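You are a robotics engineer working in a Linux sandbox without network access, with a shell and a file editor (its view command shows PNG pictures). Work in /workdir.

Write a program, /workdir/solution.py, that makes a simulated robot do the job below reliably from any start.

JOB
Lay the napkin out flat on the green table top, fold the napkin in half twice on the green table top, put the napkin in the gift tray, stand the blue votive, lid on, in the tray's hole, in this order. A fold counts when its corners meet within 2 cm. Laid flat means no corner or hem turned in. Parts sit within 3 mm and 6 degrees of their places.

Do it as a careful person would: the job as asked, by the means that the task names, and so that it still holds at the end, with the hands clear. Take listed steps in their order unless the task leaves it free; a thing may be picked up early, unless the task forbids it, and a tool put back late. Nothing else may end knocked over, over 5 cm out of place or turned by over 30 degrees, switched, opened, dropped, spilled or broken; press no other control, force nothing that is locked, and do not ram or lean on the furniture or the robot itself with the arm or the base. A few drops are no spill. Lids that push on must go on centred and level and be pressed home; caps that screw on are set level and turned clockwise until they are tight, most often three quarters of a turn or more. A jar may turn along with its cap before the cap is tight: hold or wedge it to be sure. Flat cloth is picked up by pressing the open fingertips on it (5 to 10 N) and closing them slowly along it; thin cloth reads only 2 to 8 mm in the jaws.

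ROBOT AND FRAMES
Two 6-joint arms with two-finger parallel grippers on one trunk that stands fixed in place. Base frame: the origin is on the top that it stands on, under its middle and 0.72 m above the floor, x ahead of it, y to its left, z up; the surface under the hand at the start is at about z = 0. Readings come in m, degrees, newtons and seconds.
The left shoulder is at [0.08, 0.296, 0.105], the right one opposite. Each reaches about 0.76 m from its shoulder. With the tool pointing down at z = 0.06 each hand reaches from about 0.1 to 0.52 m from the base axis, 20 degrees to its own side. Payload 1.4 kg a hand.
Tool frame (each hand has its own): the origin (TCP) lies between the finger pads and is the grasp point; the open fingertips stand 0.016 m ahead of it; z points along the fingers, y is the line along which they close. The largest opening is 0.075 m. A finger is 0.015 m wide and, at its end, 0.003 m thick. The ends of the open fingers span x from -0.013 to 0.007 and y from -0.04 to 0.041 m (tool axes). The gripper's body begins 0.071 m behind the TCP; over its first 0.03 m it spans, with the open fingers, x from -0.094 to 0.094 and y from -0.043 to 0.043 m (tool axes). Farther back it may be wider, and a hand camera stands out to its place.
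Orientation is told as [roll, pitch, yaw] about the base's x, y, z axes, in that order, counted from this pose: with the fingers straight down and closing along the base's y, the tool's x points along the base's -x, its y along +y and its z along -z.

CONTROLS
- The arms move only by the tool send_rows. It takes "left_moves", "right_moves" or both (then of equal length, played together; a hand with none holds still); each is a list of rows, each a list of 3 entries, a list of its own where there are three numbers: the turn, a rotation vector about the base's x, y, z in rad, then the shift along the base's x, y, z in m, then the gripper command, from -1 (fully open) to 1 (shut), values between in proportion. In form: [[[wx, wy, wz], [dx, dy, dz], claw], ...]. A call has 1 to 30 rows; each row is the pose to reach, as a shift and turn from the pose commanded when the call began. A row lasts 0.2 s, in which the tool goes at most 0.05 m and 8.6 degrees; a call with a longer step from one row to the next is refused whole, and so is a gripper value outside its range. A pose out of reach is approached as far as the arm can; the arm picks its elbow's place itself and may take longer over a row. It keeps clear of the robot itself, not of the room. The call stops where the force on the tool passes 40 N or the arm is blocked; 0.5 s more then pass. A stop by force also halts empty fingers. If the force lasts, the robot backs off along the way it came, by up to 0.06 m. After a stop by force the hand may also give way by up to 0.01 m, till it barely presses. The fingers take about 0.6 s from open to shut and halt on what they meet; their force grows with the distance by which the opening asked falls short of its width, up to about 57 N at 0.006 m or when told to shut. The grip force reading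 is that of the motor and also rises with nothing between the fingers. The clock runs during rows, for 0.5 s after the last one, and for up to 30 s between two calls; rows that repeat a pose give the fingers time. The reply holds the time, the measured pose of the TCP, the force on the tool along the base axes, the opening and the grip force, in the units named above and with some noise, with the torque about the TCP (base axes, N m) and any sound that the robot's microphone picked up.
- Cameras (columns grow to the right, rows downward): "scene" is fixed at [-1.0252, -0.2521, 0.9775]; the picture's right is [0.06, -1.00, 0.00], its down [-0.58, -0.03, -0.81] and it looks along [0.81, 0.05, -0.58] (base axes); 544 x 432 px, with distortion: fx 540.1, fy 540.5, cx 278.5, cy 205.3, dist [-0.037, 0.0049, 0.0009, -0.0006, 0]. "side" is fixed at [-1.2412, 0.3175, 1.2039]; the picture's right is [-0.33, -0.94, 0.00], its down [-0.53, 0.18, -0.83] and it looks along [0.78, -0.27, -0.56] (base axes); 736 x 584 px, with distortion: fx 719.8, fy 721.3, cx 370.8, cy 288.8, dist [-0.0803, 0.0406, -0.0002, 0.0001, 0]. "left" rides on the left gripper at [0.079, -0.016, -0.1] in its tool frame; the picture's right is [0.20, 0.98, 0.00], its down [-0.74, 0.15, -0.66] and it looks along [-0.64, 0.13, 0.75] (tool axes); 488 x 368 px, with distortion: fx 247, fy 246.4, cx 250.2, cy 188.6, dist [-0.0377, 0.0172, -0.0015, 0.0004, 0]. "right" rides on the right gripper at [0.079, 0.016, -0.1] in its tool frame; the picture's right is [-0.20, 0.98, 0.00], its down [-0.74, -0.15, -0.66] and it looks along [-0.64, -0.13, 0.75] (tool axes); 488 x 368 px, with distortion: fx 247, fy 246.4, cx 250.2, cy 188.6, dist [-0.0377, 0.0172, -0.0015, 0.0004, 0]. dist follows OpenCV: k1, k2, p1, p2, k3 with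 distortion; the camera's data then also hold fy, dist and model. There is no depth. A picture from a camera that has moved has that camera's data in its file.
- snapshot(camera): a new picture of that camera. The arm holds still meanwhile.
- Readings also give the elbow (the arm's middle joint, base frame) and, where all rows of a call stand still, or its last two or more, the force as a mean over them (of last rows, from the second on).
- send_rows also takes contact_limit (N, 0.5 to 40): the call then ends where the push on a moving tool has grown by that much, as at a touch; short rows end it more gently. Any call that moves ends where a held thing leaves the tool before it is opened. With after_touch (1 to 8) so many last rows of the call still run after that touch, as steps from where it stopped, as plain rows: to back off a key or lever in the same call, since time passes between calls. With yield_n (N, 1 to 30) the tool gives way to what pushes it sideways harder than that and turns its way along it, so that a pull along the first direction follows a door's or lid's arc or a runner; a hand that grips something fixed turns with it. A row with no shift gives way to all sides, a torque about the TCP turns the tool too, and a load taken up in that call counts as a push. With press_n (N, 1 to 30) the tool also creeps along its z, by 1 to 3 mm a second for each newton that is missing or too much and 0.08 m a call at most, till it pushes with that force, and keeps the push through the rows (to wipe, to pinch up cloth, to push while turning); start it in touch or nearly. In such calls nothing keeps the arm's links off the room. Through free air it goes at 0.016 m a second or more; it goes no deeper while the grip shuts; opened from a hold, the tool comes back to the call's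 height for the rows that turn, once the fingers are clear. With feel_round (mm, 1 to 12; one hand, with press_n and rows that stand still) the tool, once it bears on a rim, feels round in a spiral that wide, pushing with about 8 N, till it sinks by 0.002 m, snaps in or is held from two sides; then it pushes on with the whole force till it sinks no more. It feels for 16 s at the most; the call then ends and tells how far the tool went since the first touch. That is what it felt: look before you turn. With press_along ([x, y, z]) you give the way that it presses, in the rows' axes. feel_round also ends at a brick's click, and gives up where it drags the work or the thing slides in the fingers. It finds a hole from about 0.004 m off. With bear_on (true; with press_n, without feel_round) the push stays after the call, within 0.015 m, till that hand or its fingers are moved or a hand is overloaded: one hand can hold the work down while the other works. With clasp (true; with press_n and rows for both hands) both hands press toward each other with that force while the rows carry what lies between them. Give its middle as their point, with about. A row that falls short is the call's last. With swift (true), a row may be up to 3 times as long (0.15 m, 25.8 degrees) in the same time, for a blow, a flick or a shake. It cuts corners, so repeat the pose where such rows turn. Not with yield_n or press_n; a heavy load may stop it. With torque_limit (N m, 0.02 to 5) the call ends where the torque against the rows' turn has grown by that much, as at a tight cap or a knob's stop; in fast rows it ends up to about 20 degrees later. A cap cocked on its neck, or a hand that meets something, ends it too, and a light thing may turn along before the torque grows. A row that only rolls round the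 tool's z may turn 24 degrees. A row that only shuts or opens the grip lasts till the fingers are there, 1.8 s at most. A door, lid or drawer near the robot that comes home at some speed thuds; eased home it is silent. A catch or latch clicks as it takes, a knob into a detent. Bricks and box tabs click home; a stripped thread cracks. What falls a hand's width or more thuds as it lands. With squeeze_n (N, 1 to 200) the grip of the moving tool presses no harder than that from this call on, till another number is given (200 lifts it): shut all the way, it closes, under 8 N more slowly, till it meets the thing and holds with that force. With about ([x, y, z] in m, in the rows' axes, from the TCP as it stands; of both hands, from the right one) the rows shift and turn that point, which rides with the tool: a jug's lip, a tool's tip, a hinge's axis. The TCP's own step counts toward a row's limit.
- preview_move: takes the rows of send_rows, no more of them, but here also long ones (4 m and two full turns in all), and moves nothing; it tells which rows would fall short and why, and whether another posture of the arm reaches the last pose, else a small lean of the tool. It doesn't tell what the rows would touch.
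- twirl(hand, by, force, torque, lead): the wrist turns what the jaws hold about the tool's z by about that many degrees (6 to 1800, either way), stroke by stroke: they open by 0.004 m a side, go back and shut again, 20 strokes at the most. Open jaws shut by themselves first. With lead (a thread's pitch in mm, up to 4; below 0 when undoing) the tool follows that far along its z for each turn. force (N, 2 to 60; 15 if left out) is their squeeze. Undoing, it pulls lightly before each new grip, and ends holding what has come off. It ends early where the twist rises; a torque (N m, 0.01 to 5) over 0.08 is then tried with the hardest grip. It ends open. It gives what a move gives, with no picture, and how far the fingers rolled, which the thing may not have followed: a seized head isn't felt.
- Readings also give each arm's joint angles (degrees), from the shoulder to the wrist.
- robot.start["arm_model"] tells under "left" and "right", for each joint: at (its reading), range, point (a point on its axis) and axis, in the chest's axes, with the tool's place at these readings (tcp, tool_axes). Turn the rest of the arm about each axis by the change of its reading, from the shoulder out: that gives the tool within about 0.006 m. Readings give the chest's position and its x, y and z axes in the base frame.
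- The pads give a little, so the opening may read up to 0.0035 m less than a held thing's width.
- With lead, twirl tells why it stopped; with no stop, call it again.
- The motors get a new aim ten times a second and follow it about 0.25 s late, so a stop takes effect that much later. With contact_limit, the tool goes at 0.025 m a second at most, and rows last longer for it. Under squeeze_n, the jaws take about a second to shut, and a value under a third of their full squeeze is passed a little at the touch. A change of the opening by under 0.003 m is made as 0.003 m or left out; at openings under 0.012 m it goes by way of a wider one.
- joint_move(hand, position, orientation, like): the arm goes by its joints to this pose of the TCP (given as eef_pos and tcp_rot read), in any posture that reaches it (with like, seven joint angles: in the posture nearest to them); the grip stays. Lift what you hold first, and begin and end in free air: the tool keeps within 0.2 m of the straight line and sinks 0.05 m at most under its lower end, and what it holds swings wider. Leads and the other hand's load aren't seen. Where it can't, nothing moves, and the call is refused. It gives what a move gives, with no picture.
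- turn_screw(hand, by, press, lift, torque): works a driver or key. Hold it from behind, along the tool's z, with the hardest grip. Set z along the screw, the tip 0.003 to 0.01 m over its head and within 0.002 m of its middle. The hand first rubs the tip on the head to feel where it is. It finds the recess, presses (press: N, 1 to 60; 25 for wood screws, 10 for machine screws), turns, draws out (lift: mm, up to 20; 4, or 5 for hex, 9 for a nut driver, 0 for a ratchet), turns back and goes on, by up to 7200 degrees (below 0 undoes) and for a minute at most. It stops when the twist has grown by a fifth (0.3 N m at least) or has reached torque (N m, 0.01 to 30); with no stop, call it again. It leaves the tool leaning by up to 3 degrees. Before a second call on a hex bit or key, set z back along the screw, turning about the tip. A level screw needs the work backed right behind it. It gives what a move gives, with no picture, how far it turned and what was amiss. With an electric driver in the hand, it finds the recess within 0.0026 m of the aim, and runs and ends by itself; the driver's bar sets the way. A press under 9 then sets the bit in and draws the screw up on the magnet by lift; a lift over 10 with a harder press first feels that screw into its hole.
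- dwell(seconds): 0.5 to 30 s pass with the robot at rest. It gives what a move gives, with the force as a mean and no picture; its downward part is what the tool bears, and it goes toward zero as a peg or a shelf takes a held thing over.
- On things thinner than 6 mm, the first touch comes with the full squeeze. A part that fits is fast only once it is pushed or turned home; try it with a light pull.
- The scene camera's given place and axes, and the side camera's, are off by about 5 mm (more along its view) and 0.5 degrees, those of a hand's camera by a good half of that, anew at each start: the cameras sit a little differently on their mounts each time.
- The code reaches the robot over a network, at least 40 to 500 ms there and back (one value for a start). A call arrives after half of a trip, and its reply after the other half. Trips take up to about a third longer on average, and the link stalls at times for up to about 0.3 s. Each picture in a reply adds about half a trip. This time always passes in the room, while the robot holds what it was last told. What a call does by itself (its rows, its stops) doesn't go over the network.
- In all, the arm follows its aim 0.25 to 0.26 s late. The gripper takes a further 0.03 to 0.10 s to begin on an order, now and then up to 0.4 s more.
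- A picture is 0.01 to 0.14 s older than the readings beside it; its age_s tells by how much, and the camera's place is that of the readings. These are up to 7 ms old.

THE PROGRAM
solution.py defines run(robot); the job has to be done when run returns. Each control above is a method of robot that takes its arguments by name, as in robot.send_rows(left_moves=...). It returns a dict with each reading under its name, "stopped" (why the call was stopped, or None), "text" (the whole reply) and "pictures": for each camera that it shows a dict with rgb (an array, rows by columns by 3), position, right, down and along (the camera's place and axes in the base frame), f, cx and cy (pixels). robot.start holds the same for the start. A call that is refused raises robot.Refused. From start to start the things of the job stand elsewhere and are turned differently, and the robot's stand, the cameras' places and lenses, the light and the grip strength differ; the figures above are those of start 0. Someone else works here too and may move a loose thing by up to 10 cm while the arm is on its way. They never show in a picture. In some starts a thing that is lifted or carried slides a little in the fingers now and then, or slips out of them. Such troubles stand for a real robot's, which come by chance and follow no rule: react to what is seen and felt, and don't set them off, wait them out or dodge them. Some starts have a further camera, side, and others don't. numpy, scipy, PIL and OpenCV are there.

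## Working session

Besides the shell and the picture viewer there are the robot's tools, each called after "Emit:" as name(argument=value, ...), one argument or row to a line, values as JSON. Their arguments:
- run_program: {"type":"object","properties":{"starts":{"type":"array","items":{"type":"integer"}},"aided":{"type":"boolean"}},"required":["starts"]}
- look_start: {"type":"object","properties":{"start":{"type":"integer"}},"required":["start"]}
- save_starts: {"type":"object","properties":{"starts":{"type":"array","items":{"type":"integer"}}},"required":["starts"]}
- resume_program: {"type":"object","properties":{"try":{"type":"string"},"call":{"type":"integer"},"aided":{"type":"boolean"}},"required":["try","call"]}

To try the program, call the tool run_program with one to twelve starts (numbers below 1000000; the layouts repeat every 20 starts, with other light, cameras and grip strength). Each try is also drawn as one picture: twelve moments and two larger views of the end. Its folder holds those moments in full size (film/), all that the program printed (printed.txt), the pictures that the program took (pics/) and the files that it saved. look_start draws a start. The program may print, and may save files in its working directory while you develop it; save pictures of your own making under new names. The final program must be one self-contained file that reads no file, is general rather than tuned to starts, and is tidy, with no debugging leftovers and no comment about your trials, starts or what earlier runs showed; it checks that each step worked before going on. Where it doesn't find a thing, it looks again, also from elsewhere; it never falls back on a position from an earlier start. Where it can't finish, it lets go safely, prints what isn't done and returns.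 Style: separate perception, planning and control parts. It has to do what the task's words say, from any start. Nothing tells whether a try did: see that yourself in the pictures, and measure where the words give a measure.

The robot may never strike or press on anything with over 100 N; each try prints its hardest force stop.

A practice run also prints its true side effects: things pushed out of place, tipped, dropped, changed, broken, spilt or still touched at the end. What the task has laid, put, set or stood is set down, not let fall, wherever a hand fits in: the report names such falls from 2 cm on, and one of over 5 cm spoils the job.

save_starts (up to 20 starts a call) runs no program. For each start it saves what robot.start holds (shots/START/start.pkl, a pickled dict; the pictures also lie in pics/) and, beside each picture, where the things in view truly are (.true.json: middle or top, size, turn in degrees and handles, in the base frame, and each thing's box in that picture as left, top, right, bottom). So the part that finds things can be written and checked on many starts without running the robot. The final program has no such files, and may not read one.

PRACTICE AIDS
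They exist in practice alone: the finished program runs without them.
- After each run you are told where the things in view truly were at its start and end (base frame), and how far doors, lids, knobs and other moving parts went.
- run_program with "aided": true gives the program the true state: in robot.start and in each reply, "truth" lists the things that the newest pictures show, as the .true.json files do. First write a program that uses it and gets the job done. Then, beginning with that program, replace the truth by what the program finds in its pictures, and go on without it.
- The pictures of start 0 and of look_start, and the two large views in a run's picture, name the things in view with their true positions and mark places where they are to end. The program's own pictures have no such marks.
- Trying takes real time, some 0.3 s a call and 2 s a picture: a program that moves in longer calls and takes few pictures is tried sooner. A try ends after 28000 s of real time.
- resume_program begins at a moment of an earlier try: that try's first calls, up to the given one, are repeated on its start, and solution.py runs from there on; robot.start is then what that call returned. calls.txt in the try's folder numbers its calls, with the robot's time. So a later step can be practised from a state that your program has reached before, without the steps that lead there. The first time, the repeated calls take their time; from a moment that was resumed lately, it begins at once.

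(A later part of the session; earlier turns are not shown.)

```bash
cd /workdir; cat src/j_grip.py src/h_eyes.py src/e_viewplan.py; cat /tmp/w/driver93.py; cat /tmp/w/oc.py; cat /tmp/w/fv.py
```

```text
YAWS = np.radians(np.arange(0, 360, 15))


class Pinch:
    """How a hand pinches up cloth: it comes down at `place` and shifts by `gather` while it shuts.
    It may be aimed at a `corner` of the cloth, or `beside` the start of a white stripe, going in the direction `stripes`."""

    def __init__(self, place, axes, opening, gather=(0.0, 0.0), corner=None, stripes=None, beside=0.0):
        self.place, self.axes, self.opening = np.array(place[:2]), axes, opening
        self.gather, self.corner, self.stripes, self.beside = np.array(gather), corner, stripes, beside

    def bolder(self):
        """The same pinch, wider and farther into the cloth."""
        return Pinch(self.place + 0.005 * unit(self.gather), self.axes, self.opening + 0.007, self.gather)


class Hold:
    """A place to pinch the cloth: the point where two edges meet, and the direction half way between them.
    The cloth will be pulled taut from there along `line`; `care` tells how much it matters to close along that."""

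    OPENING = 0.038

    def __init__(self, point, inward, line, care=0.0, margin=0.014, corner=None):
        self.point, self.inward, self.line = np.array(point[:2]), inward, line
        self.care, self.margin, self.corner = care, margin, corner
        self.normals = np.array([heading(inward - np.pi / 4), heading(inward + np.pi / 4)])

    @classmethod
    def at_corner(cls, corner, side):
        return cls(corner.point, bearing(corner.inward), bearing(corner.sides[side]), 2.5, 0.009, corner)

    def shifted(self, by):
        return Hold(self.point + by, self.inward, self.line, self.care, self.margin)

    def moved(self, point, angle):
        return Hold(point, self.inward + angle, self.line + angle, 0.0, self.margin)

    def gather(self, yaw):
        """How the hand moves while it shuts, so that neither finger pulls at the rest of the cloth."""
        closing = np.stack([-np.sin(yaw), np.cos(yaw)], -1)
        return self.OPENING / 2 * np.abs(closing @ self.normals.T) @ self.normals

    def open_place(self, yaw):
        return self.point + self.margin * self.normals.sum(0) + self.gather(yaw)

    def pinch(self, axes, share=0.5):
        """The hand makes only that share of the move, as more of it tilts the soft wrist."""
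        yaw = yaw_of(axes)
        return Pinch(self.open_place(yaw), axes, self.OPENING, share * self.gather(yaw), self.corner)


class Across:
    """A place to pinch the cloth with the outer finger on `point` and the other one from there along `line`, or nearly so."""

    care = 9.0

    def __init__(self, point, line, opening):
        self.point, self.line, self.opening = point, line, opening

    def gather(self, yaw):
        closing = np.stack([-np.sin(yaw), np.cos(yaw)], -1)
        return self.opening / 2 * closing * np.sign(closing @ heading(self.line))[..., None]

    def open_place(self, yaw):
        return self.point + self.gather(yaw)

    def pinch(self, axes, share=0.5):
        yaw = yaw_of(axes)
        return Pinch(self.open_place(yaw), axes, self.opening, share * self.gather(yaw))


class Grips:
    """The postures in which a hand has both fingertips on the table at a hold, cheapest first."""

    LEANS = np.radians([0, 8, -8, 16, -16, 24, -24, 31, -31, 38, -38, 45, -45])

    def __init__(self, arm, hold):
        self.yaws = YAWS + hold.line
        index, leans = (x.ravel() for x in np.meshgrid(np.arange(len(YAWS)), self.LEANS))
        axes = turn(self.yaws[index, None] * UP) @ TOOL_DOWN @ turn(leans[:, None] * [0.0, 1.0, 0.0])
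        places = hold.open_place(self.yaws[index])
        q, reached = arm.reach(np.c_[places, np.full(len(index), 0.004)], axes)
        clearance = arm.clearance(q, None)
        costs = (leans / np.radians(28)) ** 2 + hold.care * np.cos(YAWS[index]) ** 2
        costs += 0.3 * (q[:, 5] / np.radians(100)) ** 4 + 40 * np.maximum(0.01 - clearance, 0)
        for back, least in ((0.0, arm.OFF_FOOT - 0.005), (0.06, arm.OFF_FOOT + 0.005)):
            reached &= np.linalg.norm(places - back * axes[:, :2, 2] - arm.chain.foot, axis=1) > least
        order = [i for i in np.argsort(costs) if reached[i] and clearance[i] > 0.001]
        self.q, self.axes, self.index, self.costs = q[order], axes[order], index[order], costs[order]


def easiest_pinch(arms, hold, share=0.5):
    """The hand that can best pinch at the hold, and its pinch; None if neither can do it well."""
    options = []
    for hand, arm in arms.items():
        grips = Grips(arm, hold)
        if len(grips.q):
            options.append((grips.costs[0] + 4 * np.linalg.norm(hold.point - arm.chain.foot), hand, grips.axes[0]))
    cost, hand, axes = min(options, key=lambda option: option[0], default=(np.inf, None, None))
    return (hand, hold.pinch(axes, share)) if cost < 8 else None


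def paired_grips(arms, grips):
    """For each two yaws (left, right): the least cost of grips that leave room between the arms, and these grips."""
    left, right, count = grips["left"], grips["right"], len(YAWS)
    costs, choice = np.full((count, count), np.inf), np.zeros((count, count, 2), int)
    if len(left.q) and len(right.q):
        radii, a, b = arms["left"].chain.ball_radius, arms["left"].balls(left.q), arms["right"].balls(right.q)
        apart = cdist(a.reshape(-1, 3), b.reshape(-1, 3)).reshape(len(a), len(radii), len(b), len(radii))
        room = (apart - radii[:, None, None] - radii).min((1, 3)) - Arm.NEIGHBOUR_MARGIN - 0.02
        total = np.where(room > 0, left.costs[:, None] + right.costs + 15 * np.maximum(0.02 - room, 0), np.inf)
        i, j = np.unravel_index(np.argsort(-total, axis=None), total.shape)
        costs[left.index[i], right.index[j]], choice[left.index[i], right.index[j]] = total[i, j], np.c_[i, j]
    return costs, choice


class Carry:
    """Pinches that take the cloth at `holds` and lay it down at `goals`, each hand turning with it.
    `cost` is infinite if there are none."""

    TWIST_COST = 0.4        # for a hand that turns one step more or less than the cloth

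    def __init__(self, arms, holds, goals):
        self.turns = {h: goals[h].line - holds[h].line for h in HANDS}
        take, lay = ({h: Grips(arms[h], places[h]) for h in HANDS} for places in (holds, goals))
        (take_costs, take_choice), (lay_costs, lay_choice) = paired_grips(arms, take), paired_grips(arms, lay)
        for axis, hand in enumerate(HANDS):
            start, end = arms[hand].facing(holds[hand].point), arms[hand].facing(goals[hand].point)
            wound_up = np.abs(wrap(take[hand].yaws - start) + self.turns[hand] + start - end) > np.radians(170)
            np.moveaxis(take_costs, axis, 0)[wound_up] = np.inf
        twists = list(itertools.product((0, -1, 1, -2, 2), repeat=2))
        totals = np.array([take_costs + np.roll(lay_costs, np.negative(t), (0, 1)) + self.TWIST_COST * np.dot(t, t)
                           for t in twists])
        twist, *first = np.unravel_index(np.argmin(totals), totals.shape)
        self.cost = float(totals.min())
        if np.isfinite(self.cost):
            last = (np.array(first) + twists[twist]) % len(YAWS)
            self.take = {h: holds[h].pinch(take[h].axes[i]) for h, i in zip(HANDS, take_choice[tuple(first)])}
            self.lay = {h: goals[h].pinch(lay[h].axes[i], 1.0) for h, i in zip(HANDS, lay_choice[tuple(last)])}
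class Eyes:
    """Takes pictures and hands them on with true camera poses, colours and the robot masked out."""

    def __init__(self, motion, start):
        self.motion = motion
        self.tints = {}
        self.scene = self._prepare("scene", start["pictures"]["scene"])
        extent = table_extent(self.scene, self.scene.colours)
        self.room = Room(extent[1] - 0.02, [arm.chain.foot for arm in motion.arms.values()])
        self.cameras = {}
        for hand, arm in motion.arms.items():
            arm.room = self.room
            self.cameras[hand] = HandCamera(View(start["pictures"][hand]), *arm.chain.pose(motion.read_joints(hand)))
        self.calibration = Calibration(motion.arms, self.cameras, extent)
        for hand in HANDS:
            self._prepare(hand, start["pictures"][hand])

    def _prepare(self, camera, picture):
        view, motion = View(picture), self.motion
        if camera in HANDS:
            opening = float(motion.reading(camera, "opening"))
            view.free = self.cameras[camera].free_pixels(opening)
        view.colours = Colours(view, self.tints[camera]) if camera in self.tints else Colours(view, self.tints.get("scene"), 0.25)
        self.tints[camera] = view.colours.tint
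        if camera in HANDS:
            q = self.calibration.joints_of(camera, motion.read_joints(camera), view)
            self.calibration.add_picture(camera, q, opening, view, view.colours)
            if len(self.calibration.sightings) > 2:
                self.room.table_back = self.calibration.extent[1]
        for hand, arm in motion.arms.items():
            seen = arm.chain.ball_link < (3 if hand == camera else 6)
            view.cover_balls(arm.chain.state(motion.joints(hand), arm.base)[4][seen], arm.chain.ball_radius[seen])
        return view

    def picture(self, camera):
        return self._prepare(camera, self.motion.robot.snapshot(camera=camera)["pictures"][camera])

    def look(self, targets, **wishes):
        """Takes each hand to where it sees its targets well, and returns their views."""
        motion = self.motion
        postures = {h: motion.aimed_joints(h) for h in HANDS}
        for hand, points in targets.items():
            neighbour = motion.arms[OTHER[hand]].balls(postures[OTHER[hand]])
            postures[hand] = best_lookout(motion.arms[hand], self.cameras[hand], points, motion.joints(hand), neighbour, **wishes)
        motion.travel({h: postures[h] for h in targets}, FULL_OPENING)
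        return [self.picture(h) for h in targets]

    def open_table(self, points, eye):
        """Which points lie on the table, and are not hidden from `eye` by the mast or the arms' feet."""
        x, y = points[..., 0], points[..., 1]
        x0, x1, y0, y1 = self.calibration.extent
        free = (x > x0 + 0.005) & (x < x1 - 0.005) & (y > y0 + 0.005) & (y < y1 - 0.005)
        for arm in self.motion.arms.values():
            free &= (np.abs(x - arm.chain.foot[0]) > 0.039) | (np.abs(y - arm.chain.foot[1]) > 0.104)
        for z in (0.0, 0.02, 0.04):
            shadow = eye[:2] * z / (z - eye[2])
            free &= np.hypot(x - shadow[0], y - shadow[1]) > (Room.MAST_FOOT_RADIUS + 0.003) * eye[2] / (eye[2] - z)
        return free
def disc_points(centre, radius, z=0.0):
    ring = [np.asarray(centre[:2]) + r * heading(a) for r, n in ((radius, 12), (radius / 2, 6))
            for a in np.linspace(0, 2 * np.pi, n, endpoint=False)]
    return np.array([at_height(p, z) for p in ring + [centre]])


def best_lookout(arm, camera, targets, q_now, neighbour, lowest=0.10, sharp=900.0):
    """Joint angles from which the hand's camera sees most of `targets`, large and from above.
    `neighbour` holds the other arm's balls, which may also block the sight;
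    `sharp` is the resolution in pixels a metre beyond which nothing is gained."""
    chain, view = arm.chain, camera.model
    free = camera.free_pixels(FULL_OPENING, margin=9).astype(np.uint8)
    free[[0, -1]], free[:, [0, -1]] = 0, 0
    room = cv2.distanceTransform(free, cv2.DIST_L2, 3) - cv2.distanceTransform(1 - free, cv2.DIST_L2, 3)
    mount_place, mount_axes = camera.mount()

    def worth(q):
        position, axes = chain.pose(q)
        position = position + arm.base
        place = position + axes @ mount_place
        sight = targets - place[:, None]
        pixels = view.pixels(sight @ axes @ mount_axes.T)
        index = np.clip(np.rint(pixels).astype(int), 0, view.size - 1)
        inside = room[index[..., 1], index[..., 0]] - np.abs(pixels - index).sum(-1)
        distance = np.linalg.norm(sight, axis=2)
        steep = np.clip(-sight[..., 2] / distance, 0, 1)
        quality = np.minimum(view.lens[0, 0] * steep / distance / sharp, 1.0) ** 0.6 * steep
        reach = np.einsum("nbk,ntk->nbt", neighbour - place[:, None], sight / distance[..., None])
        aside = np.sum((neighbour - place[:, None]) ** 2, -1)[..., None] - reach ** 2
        blocked = np.any((aside < chain.ball_radius[:, None] ** 2) & (reach > 0) & (reach < distance[:, None]), axis=1)
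        value = np.mean(quality * ~blocked * np.clip(inside / 14, 0, 1) + 0.001 * np.minimum(inside, 0).clip(-200), 1)
        low = np.minimum((position + axes @ TIP)[:, 2] - 0.04 * np.abs(axes[:, 2, 1]), place[:, 2] - 0.03)
        tight = np.maximum.reduce([0.015 - arm.clearance(q, neighbour), lowest - low,
                                   0.1 * (axes[:, 2, 2] + 0.45), np.zeros(len(q))])
        return value - 20 * tight - 0.02 * np.abs(q - q_now).max(1)

    random = np.random.default_rng(0)
    low, high = arm.limits()
    low, high = low + 0.03, high - 0.03
    middle = arm.guess(targets.mean(0)) + np.radians([0, -10, -15, 0, 0, 0])
    pool = np.clip(middle + random.normal(size=(2500, 6)) * np.radians([30, 25, 25, 20, 25, 70]), low, high)
    for spread in (14, 9, 6, 4, 2.5, 1.5):
        best = pool[np.argsort(-np.concatenate([worth(part) for part in np.array_split(pool, 1 + len(pool) // 500)]))[:16]]
        scatter = random.normal(size=(480, 6)) * np.radians(spread) * [0.7, 0.7, 0.7, 1, 1, 2]
        pool = np.vstack([best, np.clip(np.repeat(best, 30, 0) + scatter, low, high)])
    return pool[np.argmax(worth(pool))]
import sys; sys.path.insert(0,'/workdir/lib')
from x import *
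import traceback
LIMIT=385
def run(robot):
    J=setup(robot);J.diagnose=False;m=J.motion
    def late(*a,**k):
        if m.reply['clock']>LIMIT:raise Unfinished('time')
    wrapm(J,'spread_out',None,late);fails=[0]
    def stuck(r,*a,**k):
        fails[0]=fails[0]+1 if r else 0
        if fails[0]>4:raise Unfinished('stuck')
    wrapm(m,'travel',stuck)
    try:
        M=J.lay_out(J.survey_anew())
        for k,plan in enumerate((first_fold,second_fold)):
            for count in range(2):
                fold=plan(M,.006*count);M=J.survey(fold.region()) if J.hands.fold(fold,M) else J.survey_anew()
                if not M.lies_neat(k):break
            log('NEAT',M.lies_neat(k+1));J.done(k+2)
            if M.area>(.66,.36)[k]*SIDE**2:raise Unfinished('bad fold')
        if m.reply['clock']<LIMIT+110:J.put_in_tray(M)
    except Unfinished as e: log('UNFINISHED',e)
    except Exception: log(traceback.format_exc())
    log('END',J.steps_done,J.clock())
import sys;sys.path.insert(0,'/tmp/w')
from fv import *
class OpenCorner:
    """A corner of the folded napkin in which hems meet, as one picture shows it. `sides` lead from there along its edges.
    `top` is the corner of the top layer, told by its stripes; lower layers reach `beyond` that along each side."""

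    STEPS = np.arange(-0.015, 0.095, 0.001)

    def __init__(self, seen, vertex, sides, stripe_way):
        order = slice(None, None, 1 if abs(sides[0] @ stripe_way) < 0.5 else -1)
        along, across = sides[order]
        red = seen.at(seen.red, vertex + self.STEPS[:, None, None] * along + self.STEPS[:, None] * across)
        cloth = red > 0.135
        white = np.clip((0.85 * np.percentile(red[cloth], 70) - red) / 0.36, 0, 1) * cloth
        rim = np.array([self._rim(mask) for mask in (cloth, cloth.T)])
        top = self._top(white, rim, white_hem=across @ stripe_way > 0)
        self.top = vertex + (self.STEPS[0] + 0.001 * top) @ sides[order]
        self.beyond, self.sides = 0.001 * (top - rim)[order], sides

    @staticmethod
    def _rim(cloth):
        """The row in which the cloth begins, close to the corner."""
        side = np.median(np.argmax(cloth[30:45], axis=1)).astype(int)
        return np.percentile(np.argmax(cloth[:, side + 3:side + 22], axis=0), 25)

    @staticmethod
    def _top(white, rim, white_hem):
        """Row and column of the top layer's corner. Its first stripes are found, and then followed to their ends."""
        rows, band = np.arange(len(white)), np.arange(-9, 10)
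        shape = np.where(np.abs(band) < 5, 1 / 9, -1 / 10)
        middles = np.array([5, 44]) if white_hem else np.array([34])

        def contrast(column, slope):
            columns = column + slope * (rows[:, None, None] - rim[0]) + middles[:, None] + band
            values = ndimage.map_coordinates(white, np.broadcast_arrays(rows[:, None, None], columns), order=1, mode="nearest")
            return (values @ shape).mean(1)

        inner = (rows > rim[0] + 14) & (rows < rim[0] + 48)
        column, slope = max(itertools.product(rim[1] + np.arange(-4, 27), np.linspace(-0.12, 0.12, 9)), key=lambda line: contrast(*line)[inner].mean())
        run = contrast(column, slope)
        gain = np.cumsum((run - 0.55 * np.median(run[inner]))[:int(rim[0]) + 35][::-1])[::-1]
        return np.array([np.argmax(gain), column])
def steepest(V,c):
    V=[v for v in V if v.shows(v.project(np.array([c+[a,b,0] for a in(-.04,.01) for b in(-.02,.02)]))).all()] or V
    return min(V,key=lambda v:np.linalg.norm((v.place-c)[:2])/v.place[2])
if __name__=='__main__':
    ims=[];lab=[];way=None
    for r in D:
        if r['fold']==1:way=the_map(r,'shots0').stripe_way()
        if str(r['fold'])!=sys.argv[1]:continue
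        M=the_map(r);Q=r['true']
        if M.area>(.6,.33)[r['fold']-1]*SIDE**2:continue
        box=M.quadrangle();V=[view_of(s) for s in r['shots']];z=(.005,.012)[r['fold']-1]
        for i,k,o in (((2,2,[3]),(1,1,[0])) if r['fold']==1 else ((2,2,[0,1,3]),)):
            sides=np.array([unit(box[j]-box[i]) for j in((3,1) if i==2 else (0,2))]);v=steepest(V,at_height(box[i],0))
            c=OpenCorner(ClothView(v,box[i]+.04*sides.sum(0),.09,FE.open_table,z),box[i],sides,way)
            tb=((Q[k,:2]-Q[o,:2])@sides.T).max(0)
            print(r['name'][-3:],i,'AB'[int(abs(way[0])>.5)],'top err',(1000*(c.top-Q[k,:2])).round(),'beyond',(1000*c.beyond).round(),'true',(1000*tb).round(),'z %.0f'%(1000*Q[k,2]),'slant %.2f'%(np.linalg.norm(v.place[:2]-box[i])/v.place[2]))
            im=crop(v,Q[k],Q);g=v.place+(at_height(c.top,z)-v.place)*(v.place[2]-.003)/(v.place[2]-z);q=(g[:2]-Q[k,:2]+.045)*3000
            cv2.drawMarker(im,(int(270-q[1]),int(270-q[0])),(255,255,0),cv2.MARKER_CROSS,12,1);ims.append(im);lab.append(r['name'][-3:])
    sheet(ims,'/workdir/view/a.png',7,lab)
import sys;sys.path.insert(0,'/workdir/lib')
from sv import *
D=pickle.load(open('/tmp/w/folds.pkl','rb'))
def the_map(r,key='shots'):
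    M=ClothMap([.2,0],(.26,.3),FE.open_table)
    for s in r[key]:M.add(view_of(s))
    return M
def crop(v,c,Q,sc=3,reach=.045):
    t=TopView(v,c,reach,.003);im=cv2.resize(t.layer(v.rgb),None,fx=sc,fy=sc,interpolation=cv2.INTER_CUBIC)
    im=np.ascontiguousarray(im.transpose(1,0,2)[::-1,::-1]);N=im.shape[0]
    for p,n in zip(Q,('B-','T-','T+','B+')):
        g=v.place+(p-v.place)*(v.place[2]-.003)/(v.place[2]-p[2]);q=((g[:2]-t.origin)/t.CELL+.5)*sc;u=(int(N-q[1]),int(N-q[0]))
        cv2.circle(im,u,2,(0,0,255) if n[0]=='T' else (0,0,0),-1)
    return im
if __name__=='__main__':
    ims=[];lab=[]
    for r in D:
        if r['fold']!=1 or not r['name'].startswith(('087','093','083_start133','081_start123')):continue
        V=[view_of(s) for s in r['shots']]
        for i in (2,1):
            c=r['true'][i];v=min((v for v in V if v.shows(v.project(c[None]))[0]),key=lambda v:np.linalg.norm(v.place-c))
            ims.append(crop(v,c,r['true']));lab.append(r['name'][-3:]+' %.0f'%(100*np.linalg.norm(v.place-c)))
    sheet(ims,'/workdir/view/a.png',6,lab)
```

```bash
cd /workdir; cat /tmp/w/folds.py | head -50; python3 /tmp/w/folds.py '0[89]*' 2>&1 | tail -48
```

```text
import sys,re,glob,numpy as np
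from scipy.spatial.distance import cdist
def triples(pat):
    for d in sorted(glob.glob('/workdir/runs/*')):
        if not re.search(pat,d):continue
        try:t=open(d+'/log.txt').read()
        except:continue
        Q=None;seq=[];snaps=[];tag=None;cur=[];out=[]
        for l in t.split('\n'):
            if l.startswith('SURVEY'):tag=l.split()[1]
            if l.startswith('    true'):
                Q=np.array(eval(re.search(r'\[\[.*?\]\]',l)[0]),float)
                if cur and cur[-1][1] is None:cur[-1][1]=Q;cur[-1][3]=tag;out.append(cur[-1])
            if l.startswith('FOLD') and Q is not None:cur.append([Q,None,[],None,tag])
            if cur and cur[-1][1] is None and (l.startswith('   snap') or l.startswith('   pinch')):cur[-1][2].append(l)
        yield d.split('/')[-1],out
def ids(F):
    far=F[:,0]>F[:,0].mean();left=F[:,1]>F[:,1].mean()
    return [int(np.nonzero(a&b)[0][0]) for a,b in((~far,~left),(far,~left),(far,left),(~far,left))]  # B- T- T+ B+
if __name__=='__main__':
  for name,fs in triples(sys.argv[1]):
    I=None
    for A,B,ls,tag,tag0 in fs:
        f=lambda v:'(%3d,%3d)'%(v[0],v[1])
        if cdist(A[:,:2],A[:,:2]).max()>400:
            I=ids(A);A=A[I];B=B[I]
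            s=[np.linalg.norm(A[i,:2]-A[(i+1)%4,:2]) for i in range(4)]
            print('\n'+name.replace('_start',':'),'flat r/far/l/near %d %d %d %d z%d'%(*s,A[:,2].max()),'| strip T-B r',f(B[1]-B[0]),'l',f(B[2]-B[3]),'z%d'%B[:,2].max(),end=' ')
        elif I:
            B=B[I];c=B.mean(0)
            print('| fold2','S' if any('snap' in l for l in ls) else '-',*[f(b-c) for b in B],'%d'%cdist(B[:,:2],B[:,:2]).max(),[round(float(re.search(r' (0\.\d+) ',l)[1])*1000) for l in ls if 'pinch' in l],end='')

042:4 flat r/far/l/near 314 311 288 314 z4 | strip T-B r (  1,  6) l (  0,  5) z6 | fold2 - ( 17,  2) (  0,  5) (-15,  0) ( -1, -8) 33 [2, 3]
043:4 flat r/far/l/near 314 311 288 314 z4 | strip T-B r (314,  8) l (288,  4) z4 
043:4 flat r/far/l/near 314 311 288 314 z4 | strip T-B r (316,  0) l (283,-17) z4 
044:4 flat r/far/l/near 314 311 288 314 z4 | strip T-B r (  3,  4) l (  1,  3) z6 | fold2 - (  5,  0) ( 28,-10) (  9,-12) (-44, 22) 79 [2, 2]
054:106 flat r/far/l/near 282 265 307 295 z7 | strip T-B r ( 17, -5) l (  6, -4) z9 | fold2 - (-14,  0) (  8, -1) (  6,  0) (  0,  3) 23 [2]| fold2 - (-14, -1) (  8,  1) (  5, -1) (  0,  2) 23 []
054:111 flat r/far/l/near 252 274 305 309 z5 | strip T-B r (  7, 11) l (  2,  4) z4 | fold2 - (-11,-145) ( -2,-126) (  8,137) (  4,135) 283 [45]
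058:114 flat r/far/l/near 307 298 308 298 z15 | strip T-B r ( -2, -9) l ( 23, -8) z18 | fold2 - ( 13, -5) ( 12,-21) ( 10,  4) (-35, 21) 63 [2]| fold2 - ( 14, -5) (  6,-16) ( 10,  0) (-32, 22) 55 []
058:118 flat r/far/l/near 305 299 282 278 z11 | strip T-B r (-13, -1) l (-26, 14) z6 | fold2 - (  0, 22) (  7,  1) (-19, -5) ( 13,-18) 43 [2]| fold2 - ( -4, 22) (  6,  3) (-17, -8) ( 15,-16) 43 []
081:120 flat r/far/l/near 312 303 312 305 z3 | strip T-B r ( 71, 46) l ( -7, 35) z7 
081:120 flat r/far/l/near 312 304 301 309 z5 | strip T-B r ( -4, -9) l (-10,-12) z6 | fold2 - (-17,  0) ( 41, -6) ( 18,-24) (-41, 29) 90 [9, 2]
081:121 flat r/far/l/near 290 303 293 277 z1 | strip T-B r ( -5,-15) l (-24, -3) z12 | fold2 - (-10,  5) (-20,  6) (  8,-14) ( 23,  1) 44 [3, 2]
081:123 flat r/far/l/near 297 314 308 306 z3 | strip T-B r ( -3,  0) l ( -3,  5) z5 | fold2 - ( 10, -7) ( 13, -9) (-10,  3) (-13, 12) 34 [2, 2]
083:133 flat r/far/l/near 300 307 303 309 z2 | strip T-B r ( -1,  7) l ( -3,  1) z5 | fold2 S ( -8, 16) ( -3, -1) (  4, -4) (  7, -9) 30 [8, 2]
083:135 flat r/far/l/near 301 301 303 303 z10 | strip T-B r ( 16, 23) l (  1, 12) z8 | fold2 - (-20, 18) (  7,-27) ( 11,  9) (  2,  0) 53 [2, 2]
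083:136 flat r/far/l/near 298 296 299 294 z13 | strip T-B r (-13, 16) l (-10,  8) z21 | fold2 - ( -7, 12) ( -4, -6) ( 10,-10) (  1,  4) 27 [2, 2]
083:137 flat r/far/l/near 301 301 300 306 z25 | strip T-B r ( -1, -7) l (  1,-20) z28 | fold2 S ( -8, 14) (  7, -5) ( -1,-18) (  2,  9) 32 [2, 2]
087:140 flat r/far/l/near 303 303 313 312 z2 | strip T-B r ( -1, 14) l (  1,  1) z6 | fold2 - ( -6, 14) ( -7, -3) (  8, -7) (  4, -4) 25 [2, 2]
087:141 flat r/far/l/near 308 284 313 311 z5 | strip T-B r ( -2,  4) l (  2, -7) z2 | fold2 S ( -4,  4) ( -4,-20) (  5,  2) (  3, 13) 34 [3, 5]
087:143 flat r/far/l/near 304 309 309 304 z2 | strip T-B r (  4,-12) l ( -3, -6) z8 | fold2 S ( -9, -1) (  1,  0) (  2, -3) (  6,  6) 17 [2, 8]
093:160 flat r/far/l/near 298 308 308 306 z10 | strip T-B r ( 13,  6) l (  0,  4) z12 | fold2 S ( -9,  8) ( -2, -1) (  7, -4) (  4, -3) 21 [3, 3]
093:163 flat r/far/l/near 302 300 310 311 z4 | strip T-B r (-10,  7) l (  3,  1) z6 | fold2 S (  5,  6) ( -1, -7) (  0,  0) ( -3,  1) 15 [2, 2]
093:165 flat r/far/l/near 306 296 305 311 z8 | strip T-B r ( -7, -4) l (-11,-16) z8 | fold2 S ( -4,  0) (  0, -4) ( -1, -9) (  6, 13) 24 [2, 2]
093:166 flat r/far/l/near 310 307 305 309 z8 | strip T-B r ( -5,  7) l ( -2,  5) z11 | fold2 - (  2,  8) ( 15,-23) ( -8,  6) ( -9,  9) 40 [2, 2]
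093:167 flat r/far/l/near 303 309 309 306 z6 | strip T-B r (  8,  2) l ( -3, -2) z10 | fold2 - (-12,  0) ( -4, -1) (  2,  1) ( 15,  0) 28 [10, 2]
093:169 flat r/far/l/near 296 292 306 309 z17 | strip T-B r ( 37,-13) l (-11,-14) z26 | fold2 S ( -4,  0) ( 13,-10) ( -3, -9) ( -4, 20) 35 [8, 2]
093:170 flat r/far/l/near 313 308 286 299 z10 | strip T-B r ( -1,  0) l ( -9, -1) z4 | fold2 S ( -3, 10) ( -1, -1) (  0, -7) (  5, -2) 18 [3, 8]
093:171 flat r/far/l/near 313 306 293 308 z17 | strip T-B r (  1, 12) l ( -2,  2) z23 | fold2 - ( 19,-140) ( 19,-128) (-19,134) (-19,134) 277 [3, 0]
```

```bash
cd /workdir; cat lib/exp.py; python3 /tmp/w/rounds.py '093*' 2>&1 | cut -c1-170 | tail -75
```

```text
"""development wrappers: logging of every step"""
from dev import *
import dev
L,Rr=HANDS
class Spy:
    def __init__(s,rb): s.rb=rb;s.start=rb.start;s.Refused=rb.Refused;s.n=0
    def __getattr__(s,k):
        f=getattr(s.rb,k)
        def g(**o):
            r=f(**o);s.n+=1
            st=r.get('stopped');short=[l for l in r.get('text','').split('\n') if 'short' in l or 'keep' in l or 'sound' in l.lower()]
            if (st and 'contact_limit' not in o) or short: log('   !',k,r.get('clock'),(st or '')[:160],[x[:200] for x in short])
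            return r
        return g
def wrapm(obj,name,after,before=None):
    f=getattr(obj,name)
    def g(*a,**k):
        if before:before(*a,**k)
        r=f(*a,**k)
        if after:after(r,*a,**k)
        return r
    setattr(obj,name,g)
def mm(x):return (1000*np.asarray(x)).round().astype(int).tolist()
def spread_of(P): return round(1000*cdist(P[:,:2],P[:,:2]).max())
def fold_gaps(P):
    d=np.linalg.norm(P[:,:2]-np.roll(P,-1,0)[:,:2],axis=1);return mm(d[::2] if d[::2].sum()<d[1::2].sum() else d[1::2])
def setup(robot,resume=None):
    st=robot.start;spy=Spy(robot);m=Motion(spy,MODEL)
    if st['clock']>0:
        K=pickle.load(open(f'/workdir/runs/{resume}/calib.pkl','rb'))
        for h in HANDS:
            o=m.reply[h+'_opening'];m.opening[h]=0 if o<.012 else o
        e=DevEyes.__new__(DevEyes);e.motion=m;e.shots=[];e.tag='';e.truth=st.get('truth');e.tints,room,e.calibration=K
        e.cameras=e.calibration.cameras;e.room=Room(room.table_back,[a.chain.foot for a in m.arms.values()])
        for h,a in e.calibration.arms.items():m.arms[h].offset,m.arms[h].base,m.arms[h].room=a.offset,a.base,e.room
        e.calibration.arms=m.arms
    else: e=DevEyes(m,st)
    J=Job(m,e);H=J.hands;P=J.parts;n=[0];clock=lambda:f"t{m.reply['clock']:.0f} #{spy.n}";K={};J.K=K;J.clock=clock
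    def tr(r,c):
        for t in e.truth or []:
            if 'centre' in t:K[t['name'][-3:]]=t
    wrapm(e,'picture',tr)
    def pre(*a,**k): e.tag=f's{n[0]}';n[0]+=1
    def sv(M,*a,**k):
        pickle.dump((e.tints,e.room,e.calibration),open('calib.pkl','wb'));T=K.get('kin');cs=M.corners();out=[]
        for c in cs:
            t='-'
            if T:
                Q=np.array(T['own_corners']);G=c.eye+(Q-c.eye)*((c.eye[2]-.001)/(c.eye[2]-Q[:,2:]));d=np.linalg.norm(G[:,:2]-c.point,axis=1)
                if d.min()<.012:t=int(d.argmin())
            if c.score>.2 or t!='-':out.append(f"{c.score:.2f}{'W' if c.hem else 'O'}{c.hemmed_side}:{t}")
        box=M.quadrangle()
        log('SURVEY',e.tag,clock(),'views',len(M.views),'area %.2f'%(M.area/SIDE**2),mm(np.linalg.norm(box-np.roll(box,-1,0),axis=1)),T and T['lies_open'],*out)
        if T:Q=np.array(T['own_corners']);log('    true',mm(Q),mm(np.linalg.norm(Q-np.roll(Q,-1,0),axis=1)),spread_of(Q))
        e.tag='close'
    wrapm(J,'survey',sv,pre)
    def pl(r,ps,*a):
        for h,p in ps.items():log('   pinch',h[0],clock(),mm(p.place),'lean %.0f yaw %.0f'%(np.degrees(np.arcsin(p.axes[2,0])),np.degrees(yaw_of(p.axes))),'tip',mm(m.tip(h)[0]),m.reply[h+'_opening'],'tilt',tilt(h),'OK' if r else 'FAIL')
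    wrapm(H,'pinch',lambda r,ps,*a,**k:pl(r,ps))
    def tilt(h):return round(float(np.degrees(np.arcsin(m.tip(h)[1][2,1]))),1)
    def td(r,ps):
        for h,p in ps.items():log('   down',h[0],'miss',(1000*(m.tip(h)[0]-tip_over(p.place,.006,p.axes))).round(1).tolist(),'lead',mm(m.aim(h)[0]-tip_over(p.place,.006,p.axes))[:2],'tilt',tilt(h))
    wrapm(H,'touch_down',td)
    def la0(h,p,*a):p.was=p.place.copy()
    wrapm(H,'look_again',lambda r,h,p,*a:(r or log('   moved',h),p.stripes is None or log('   snap',h[0],(1000*(p.place-p.was)).round(1))),la0);wrapm(H,'hover',lambda r,ps:r or log('   no hover'))
    def sp(s,*a):
        log('SPREAD',''.join('C' if x.corner else 'p' for x in s.holds),'promise %.2f whole %d trail %.0f cost %.2f'%(s.promise,s.whole,s.lay.trail+s.lay.turned,s.carry.cost),
            [mm(x.point) for x in s.holds],'askew',[round(np.degrees(wrap(yaw_of(s.carry.take[h].axes)+np.pi/2-x.line,np.pi))) for h,x in zip(s.lay.hands,s.holds)])
    wrapm(H,'spread',lambda r,*a:r or log(' spread FAILED',clock()),sp)
    def top(r,stages,**k):
        if k.get('rest')==5 and J.diagnose:
            e.tag='hang'+str(n[0]-1);e.picture('scene');e.tag='close';T=K.get('kin');T and log('   hang',mm(T['own_corners']),'gap',mm(H.gap()),m.reply['left_opening'],m.reply['right_opening'])
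    J.diagnose=True;wrapm(H,'through',top)
    def pr(r,moves,force,**k):
        for h in moves:
            if 'squeeze_n' in k and not H.holds_cloth(h):
                log('   EMPTY',h,'tilt',tilt(h),mm(m.tip(h)[0]),m.reply[h+'_opening'],m.reply[h+'_force'])
                if J.diagnose:e.tag='empty';e.picture(h);e.tag='close'
    wrapm(H,'press',pr)
    wrapm(H,'gather',lambda r,g,*a:log('GATHER',g.hand,mm(g.start.place),mm(g.shift),clock()))
    wrapm(H,'wipe',lambda r,w,*a:log('WIPE',w.hand,mm(w.start.place),mm(w.stroke),'lean %.0f'%np.degrees(np.arcsin(w.start.axes[2,0])),clock()))
    wrapm(J,'smooth',None,lambda M,f:f and log('FLAWS',[(mm(x.vertex),mm(x.depth)) for x in f]))
    wrapm(H,'streak',lambda r,*a:log(' streak done',r,clock()),lambda h,*a:log('STREAK',h))
    wrapm(H,'fold',lambda r,*a:log(' fold done',r,clock()),lambda *a:log('FOLD',clock()))
    wrapm(H,'deliver',lambda r,*a:log(' deliver done',r,clock()),lambda *a:log('DELIVER',clock()))
    wrapm(H,'through',lambda r,st,**k:r or 'contact_limit' in k or log('   through failed',m.reply['left_opening'],m.reply['right_opening'],mm(m.tip(L)[0]),mm(m.tip(Rr)[0])))
    def gl(r,goals,*a,**k):
        if r and 'contact_limit' not in k:log('   go:',r[:60],{h[0]:mm(m.aim(h)[0]) for h in goals})
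        if k.get('contact_limit')==7:log('   stretch',bool(r),mm(m.tip(L)[0]-m.tip(Rr)[0]),m.reply['left_force'],m.reply['right_force'])
    wrapm(m,'go',gl);wrapm(m,'travel',lambda r,h,*a,**k:r and log('   travel:',list(h),r[:60]))
    def st(tag,r=None):log('  ',tag,clock(),r,'tip',mm(m.tip(Rr)[0]),m.reply['right_opening'],*[f"{k} {mm(K[k]['centre'])} {K[k]['tilt']}" for k in('lid','dle') if k in K])
    wrapm(P,'search',lambda r,name,*a:st('found '+name,mm(r[0].place)),lambda name,*a:setattr(e,'tag','find'+name[0]))
    wrapm(P,'take',lambda r,*a:st('took',r and mm(r.place)),lambda *a:setattr(e,'tag','take'))
    wrapm(P,'carry',lambda r,*a:r or st('carry failed'))
    wrapm(P,'lower',lambda r,*a:st('lowered',(mm(r[0].place),None if r[1] is None else mm(r[1]))),lambda *a:setattr(e,'tag','lower'))
    wrapm(P,'seat',lambda r,h,held,place,*a:st('seated',(r,mm(P.height(h,held)-place[2]))),lambda *a:setattr(e,'tag','seat'))
    wrapm(P,'set_back',lambda r,*a:st('set back'))
    def dn(r,count):
        T=K.get('kin');Q=T and np.array(T['own_corners'])
        log('DONE',count,clock(),*([T['lies_open'],'gaps',fold_gaps(Q),'spread',spread_of(Q),mm(Q)] if T else []))
    wrapm(J,'done',dn)
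    def pit(r,*a):
        T=K.get('kin');log(' in tray',r,clock(),*([spread_of(np.array(T['own_corners'])),mm(T['own_corners'])] if T else []))
    wrapm(J,'put_in_tray',pit)
    return J
s/009:0 
s/009:1 
s/009:2 
s/009:3 
s/009:4 
s/009:5 
054:109 pp+4 0.51 Cp-2 0.42 Cp-3 0.59 CC-1 0.73 CC-1 0.70 Cp-3 0.57 pC-3 0.48
090:130 
091:130 
092:130 CC+0 0.54 CC+1 [0.91 3 63^ 3 5] [0.92 3 36^ 3 5]
093:160 pp-3 0.31 pp-5 0.38 Cp+3 0.59 0.54 CC+2 0.87 0.87 CC-0 0.61 CC+1 [0.93 1 11 1^ 1]
093:161 pp-2 0.35 CC+1 [0.91 3 9 3 4] [0.91 3 4 3 10] 0.87 CC+2 [0.91 16 74 11 27] [0.91 15 73 10 25] CC+2 0.86 0.82 pC+1 [0.95 3 5 2 27] [0.94 4 4 0 28] [0.94 4 5 2 26] 
093:162 pp-3 0.30 pp-3 X 0.30 pp-3 0.39 CC+1 0.82 CC+1 0.85 CC+2 0.69 CC-4 0.53 0.53 CC+4 X 0.53 pp-2 X 0.53 pp-4 0.45
093:163 pp-2 0.38 Cp+2 0.61 CC+1 0.70 CC+1 0.77 CC+2 0.76 0.70 Cp+2 [0.92 7 14^ 7 58^] [0.92 5 27^ 7 12^] CC-0 0.63 0.63 CC-3 0.62 CC+0 [0.96 3 13 3 0] [0.95 2 12 3 0]
093:164 pp-3 0.34 CC+1 [0.96 2 9 0 2] [0.96 2 9 0 2] CC+4 X [0.96 2 9 0 2] 0.87 CC+2 [0.95 2 7 1 2] [0.95 2 7 1 2] CC-11 [0.91 1 17 73 16] CC+0 [0.94 3 7 5 28] [0.94 3 7 
093:165 pp-2 0.27 pp-3 0.59 CC+1 0.77 0.75 pC+2 [0.89 3 18 16 39^] [0.90 9 30 4 7^] CC-1 0.60 CC+1 [0.97 0 12 1 1]
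093:166 pp-2 0.40 CC+0 [0.95 1 4 6 3]
093:167 pp-2 0.59 CC+1 [0.91 2 2 0 53] [0.91 2 1 0 49] CC-0 0.63 0.63 pC+1 [0.96 1 0 1 6]
093:168 pp-2 0.35 pC+2 X 0.35 pp-4 0.40 0.40 Cp+2 0.75 0.72 CC+2 0.86 0.82 CC+4 0.86 0.85 CC-0 0.60
093:169 pp-2 0.32 CC+1 0.42 CC+1 X 0.31 pp-2 0.40 pp-3 0.45 pC+2 [0.90 17^ 66^ 1 16^] [0.90 16^ 65^ 1 15^] CC+3 [0.90 15^ 33 5^ 11^] 0.85 CC+2 [0.90 6^ 52 4^ 10^] 0.85 CC
093:170 pp-2 0.31 Cp+1 X 0.26 pp-2 0.53 CC+1 0.83 0.82 CC+2 0.83 CC+0 0.80 CC+2 X 0.80 CC-4 [0.95 6 24^ 7 6] [0.95 5 5^ 19 2]
093:171 pp-2 X 0.24 pp-2 0.40 CC+0 0.57 CC+1 [0.94 0^ 15 3 2]
```

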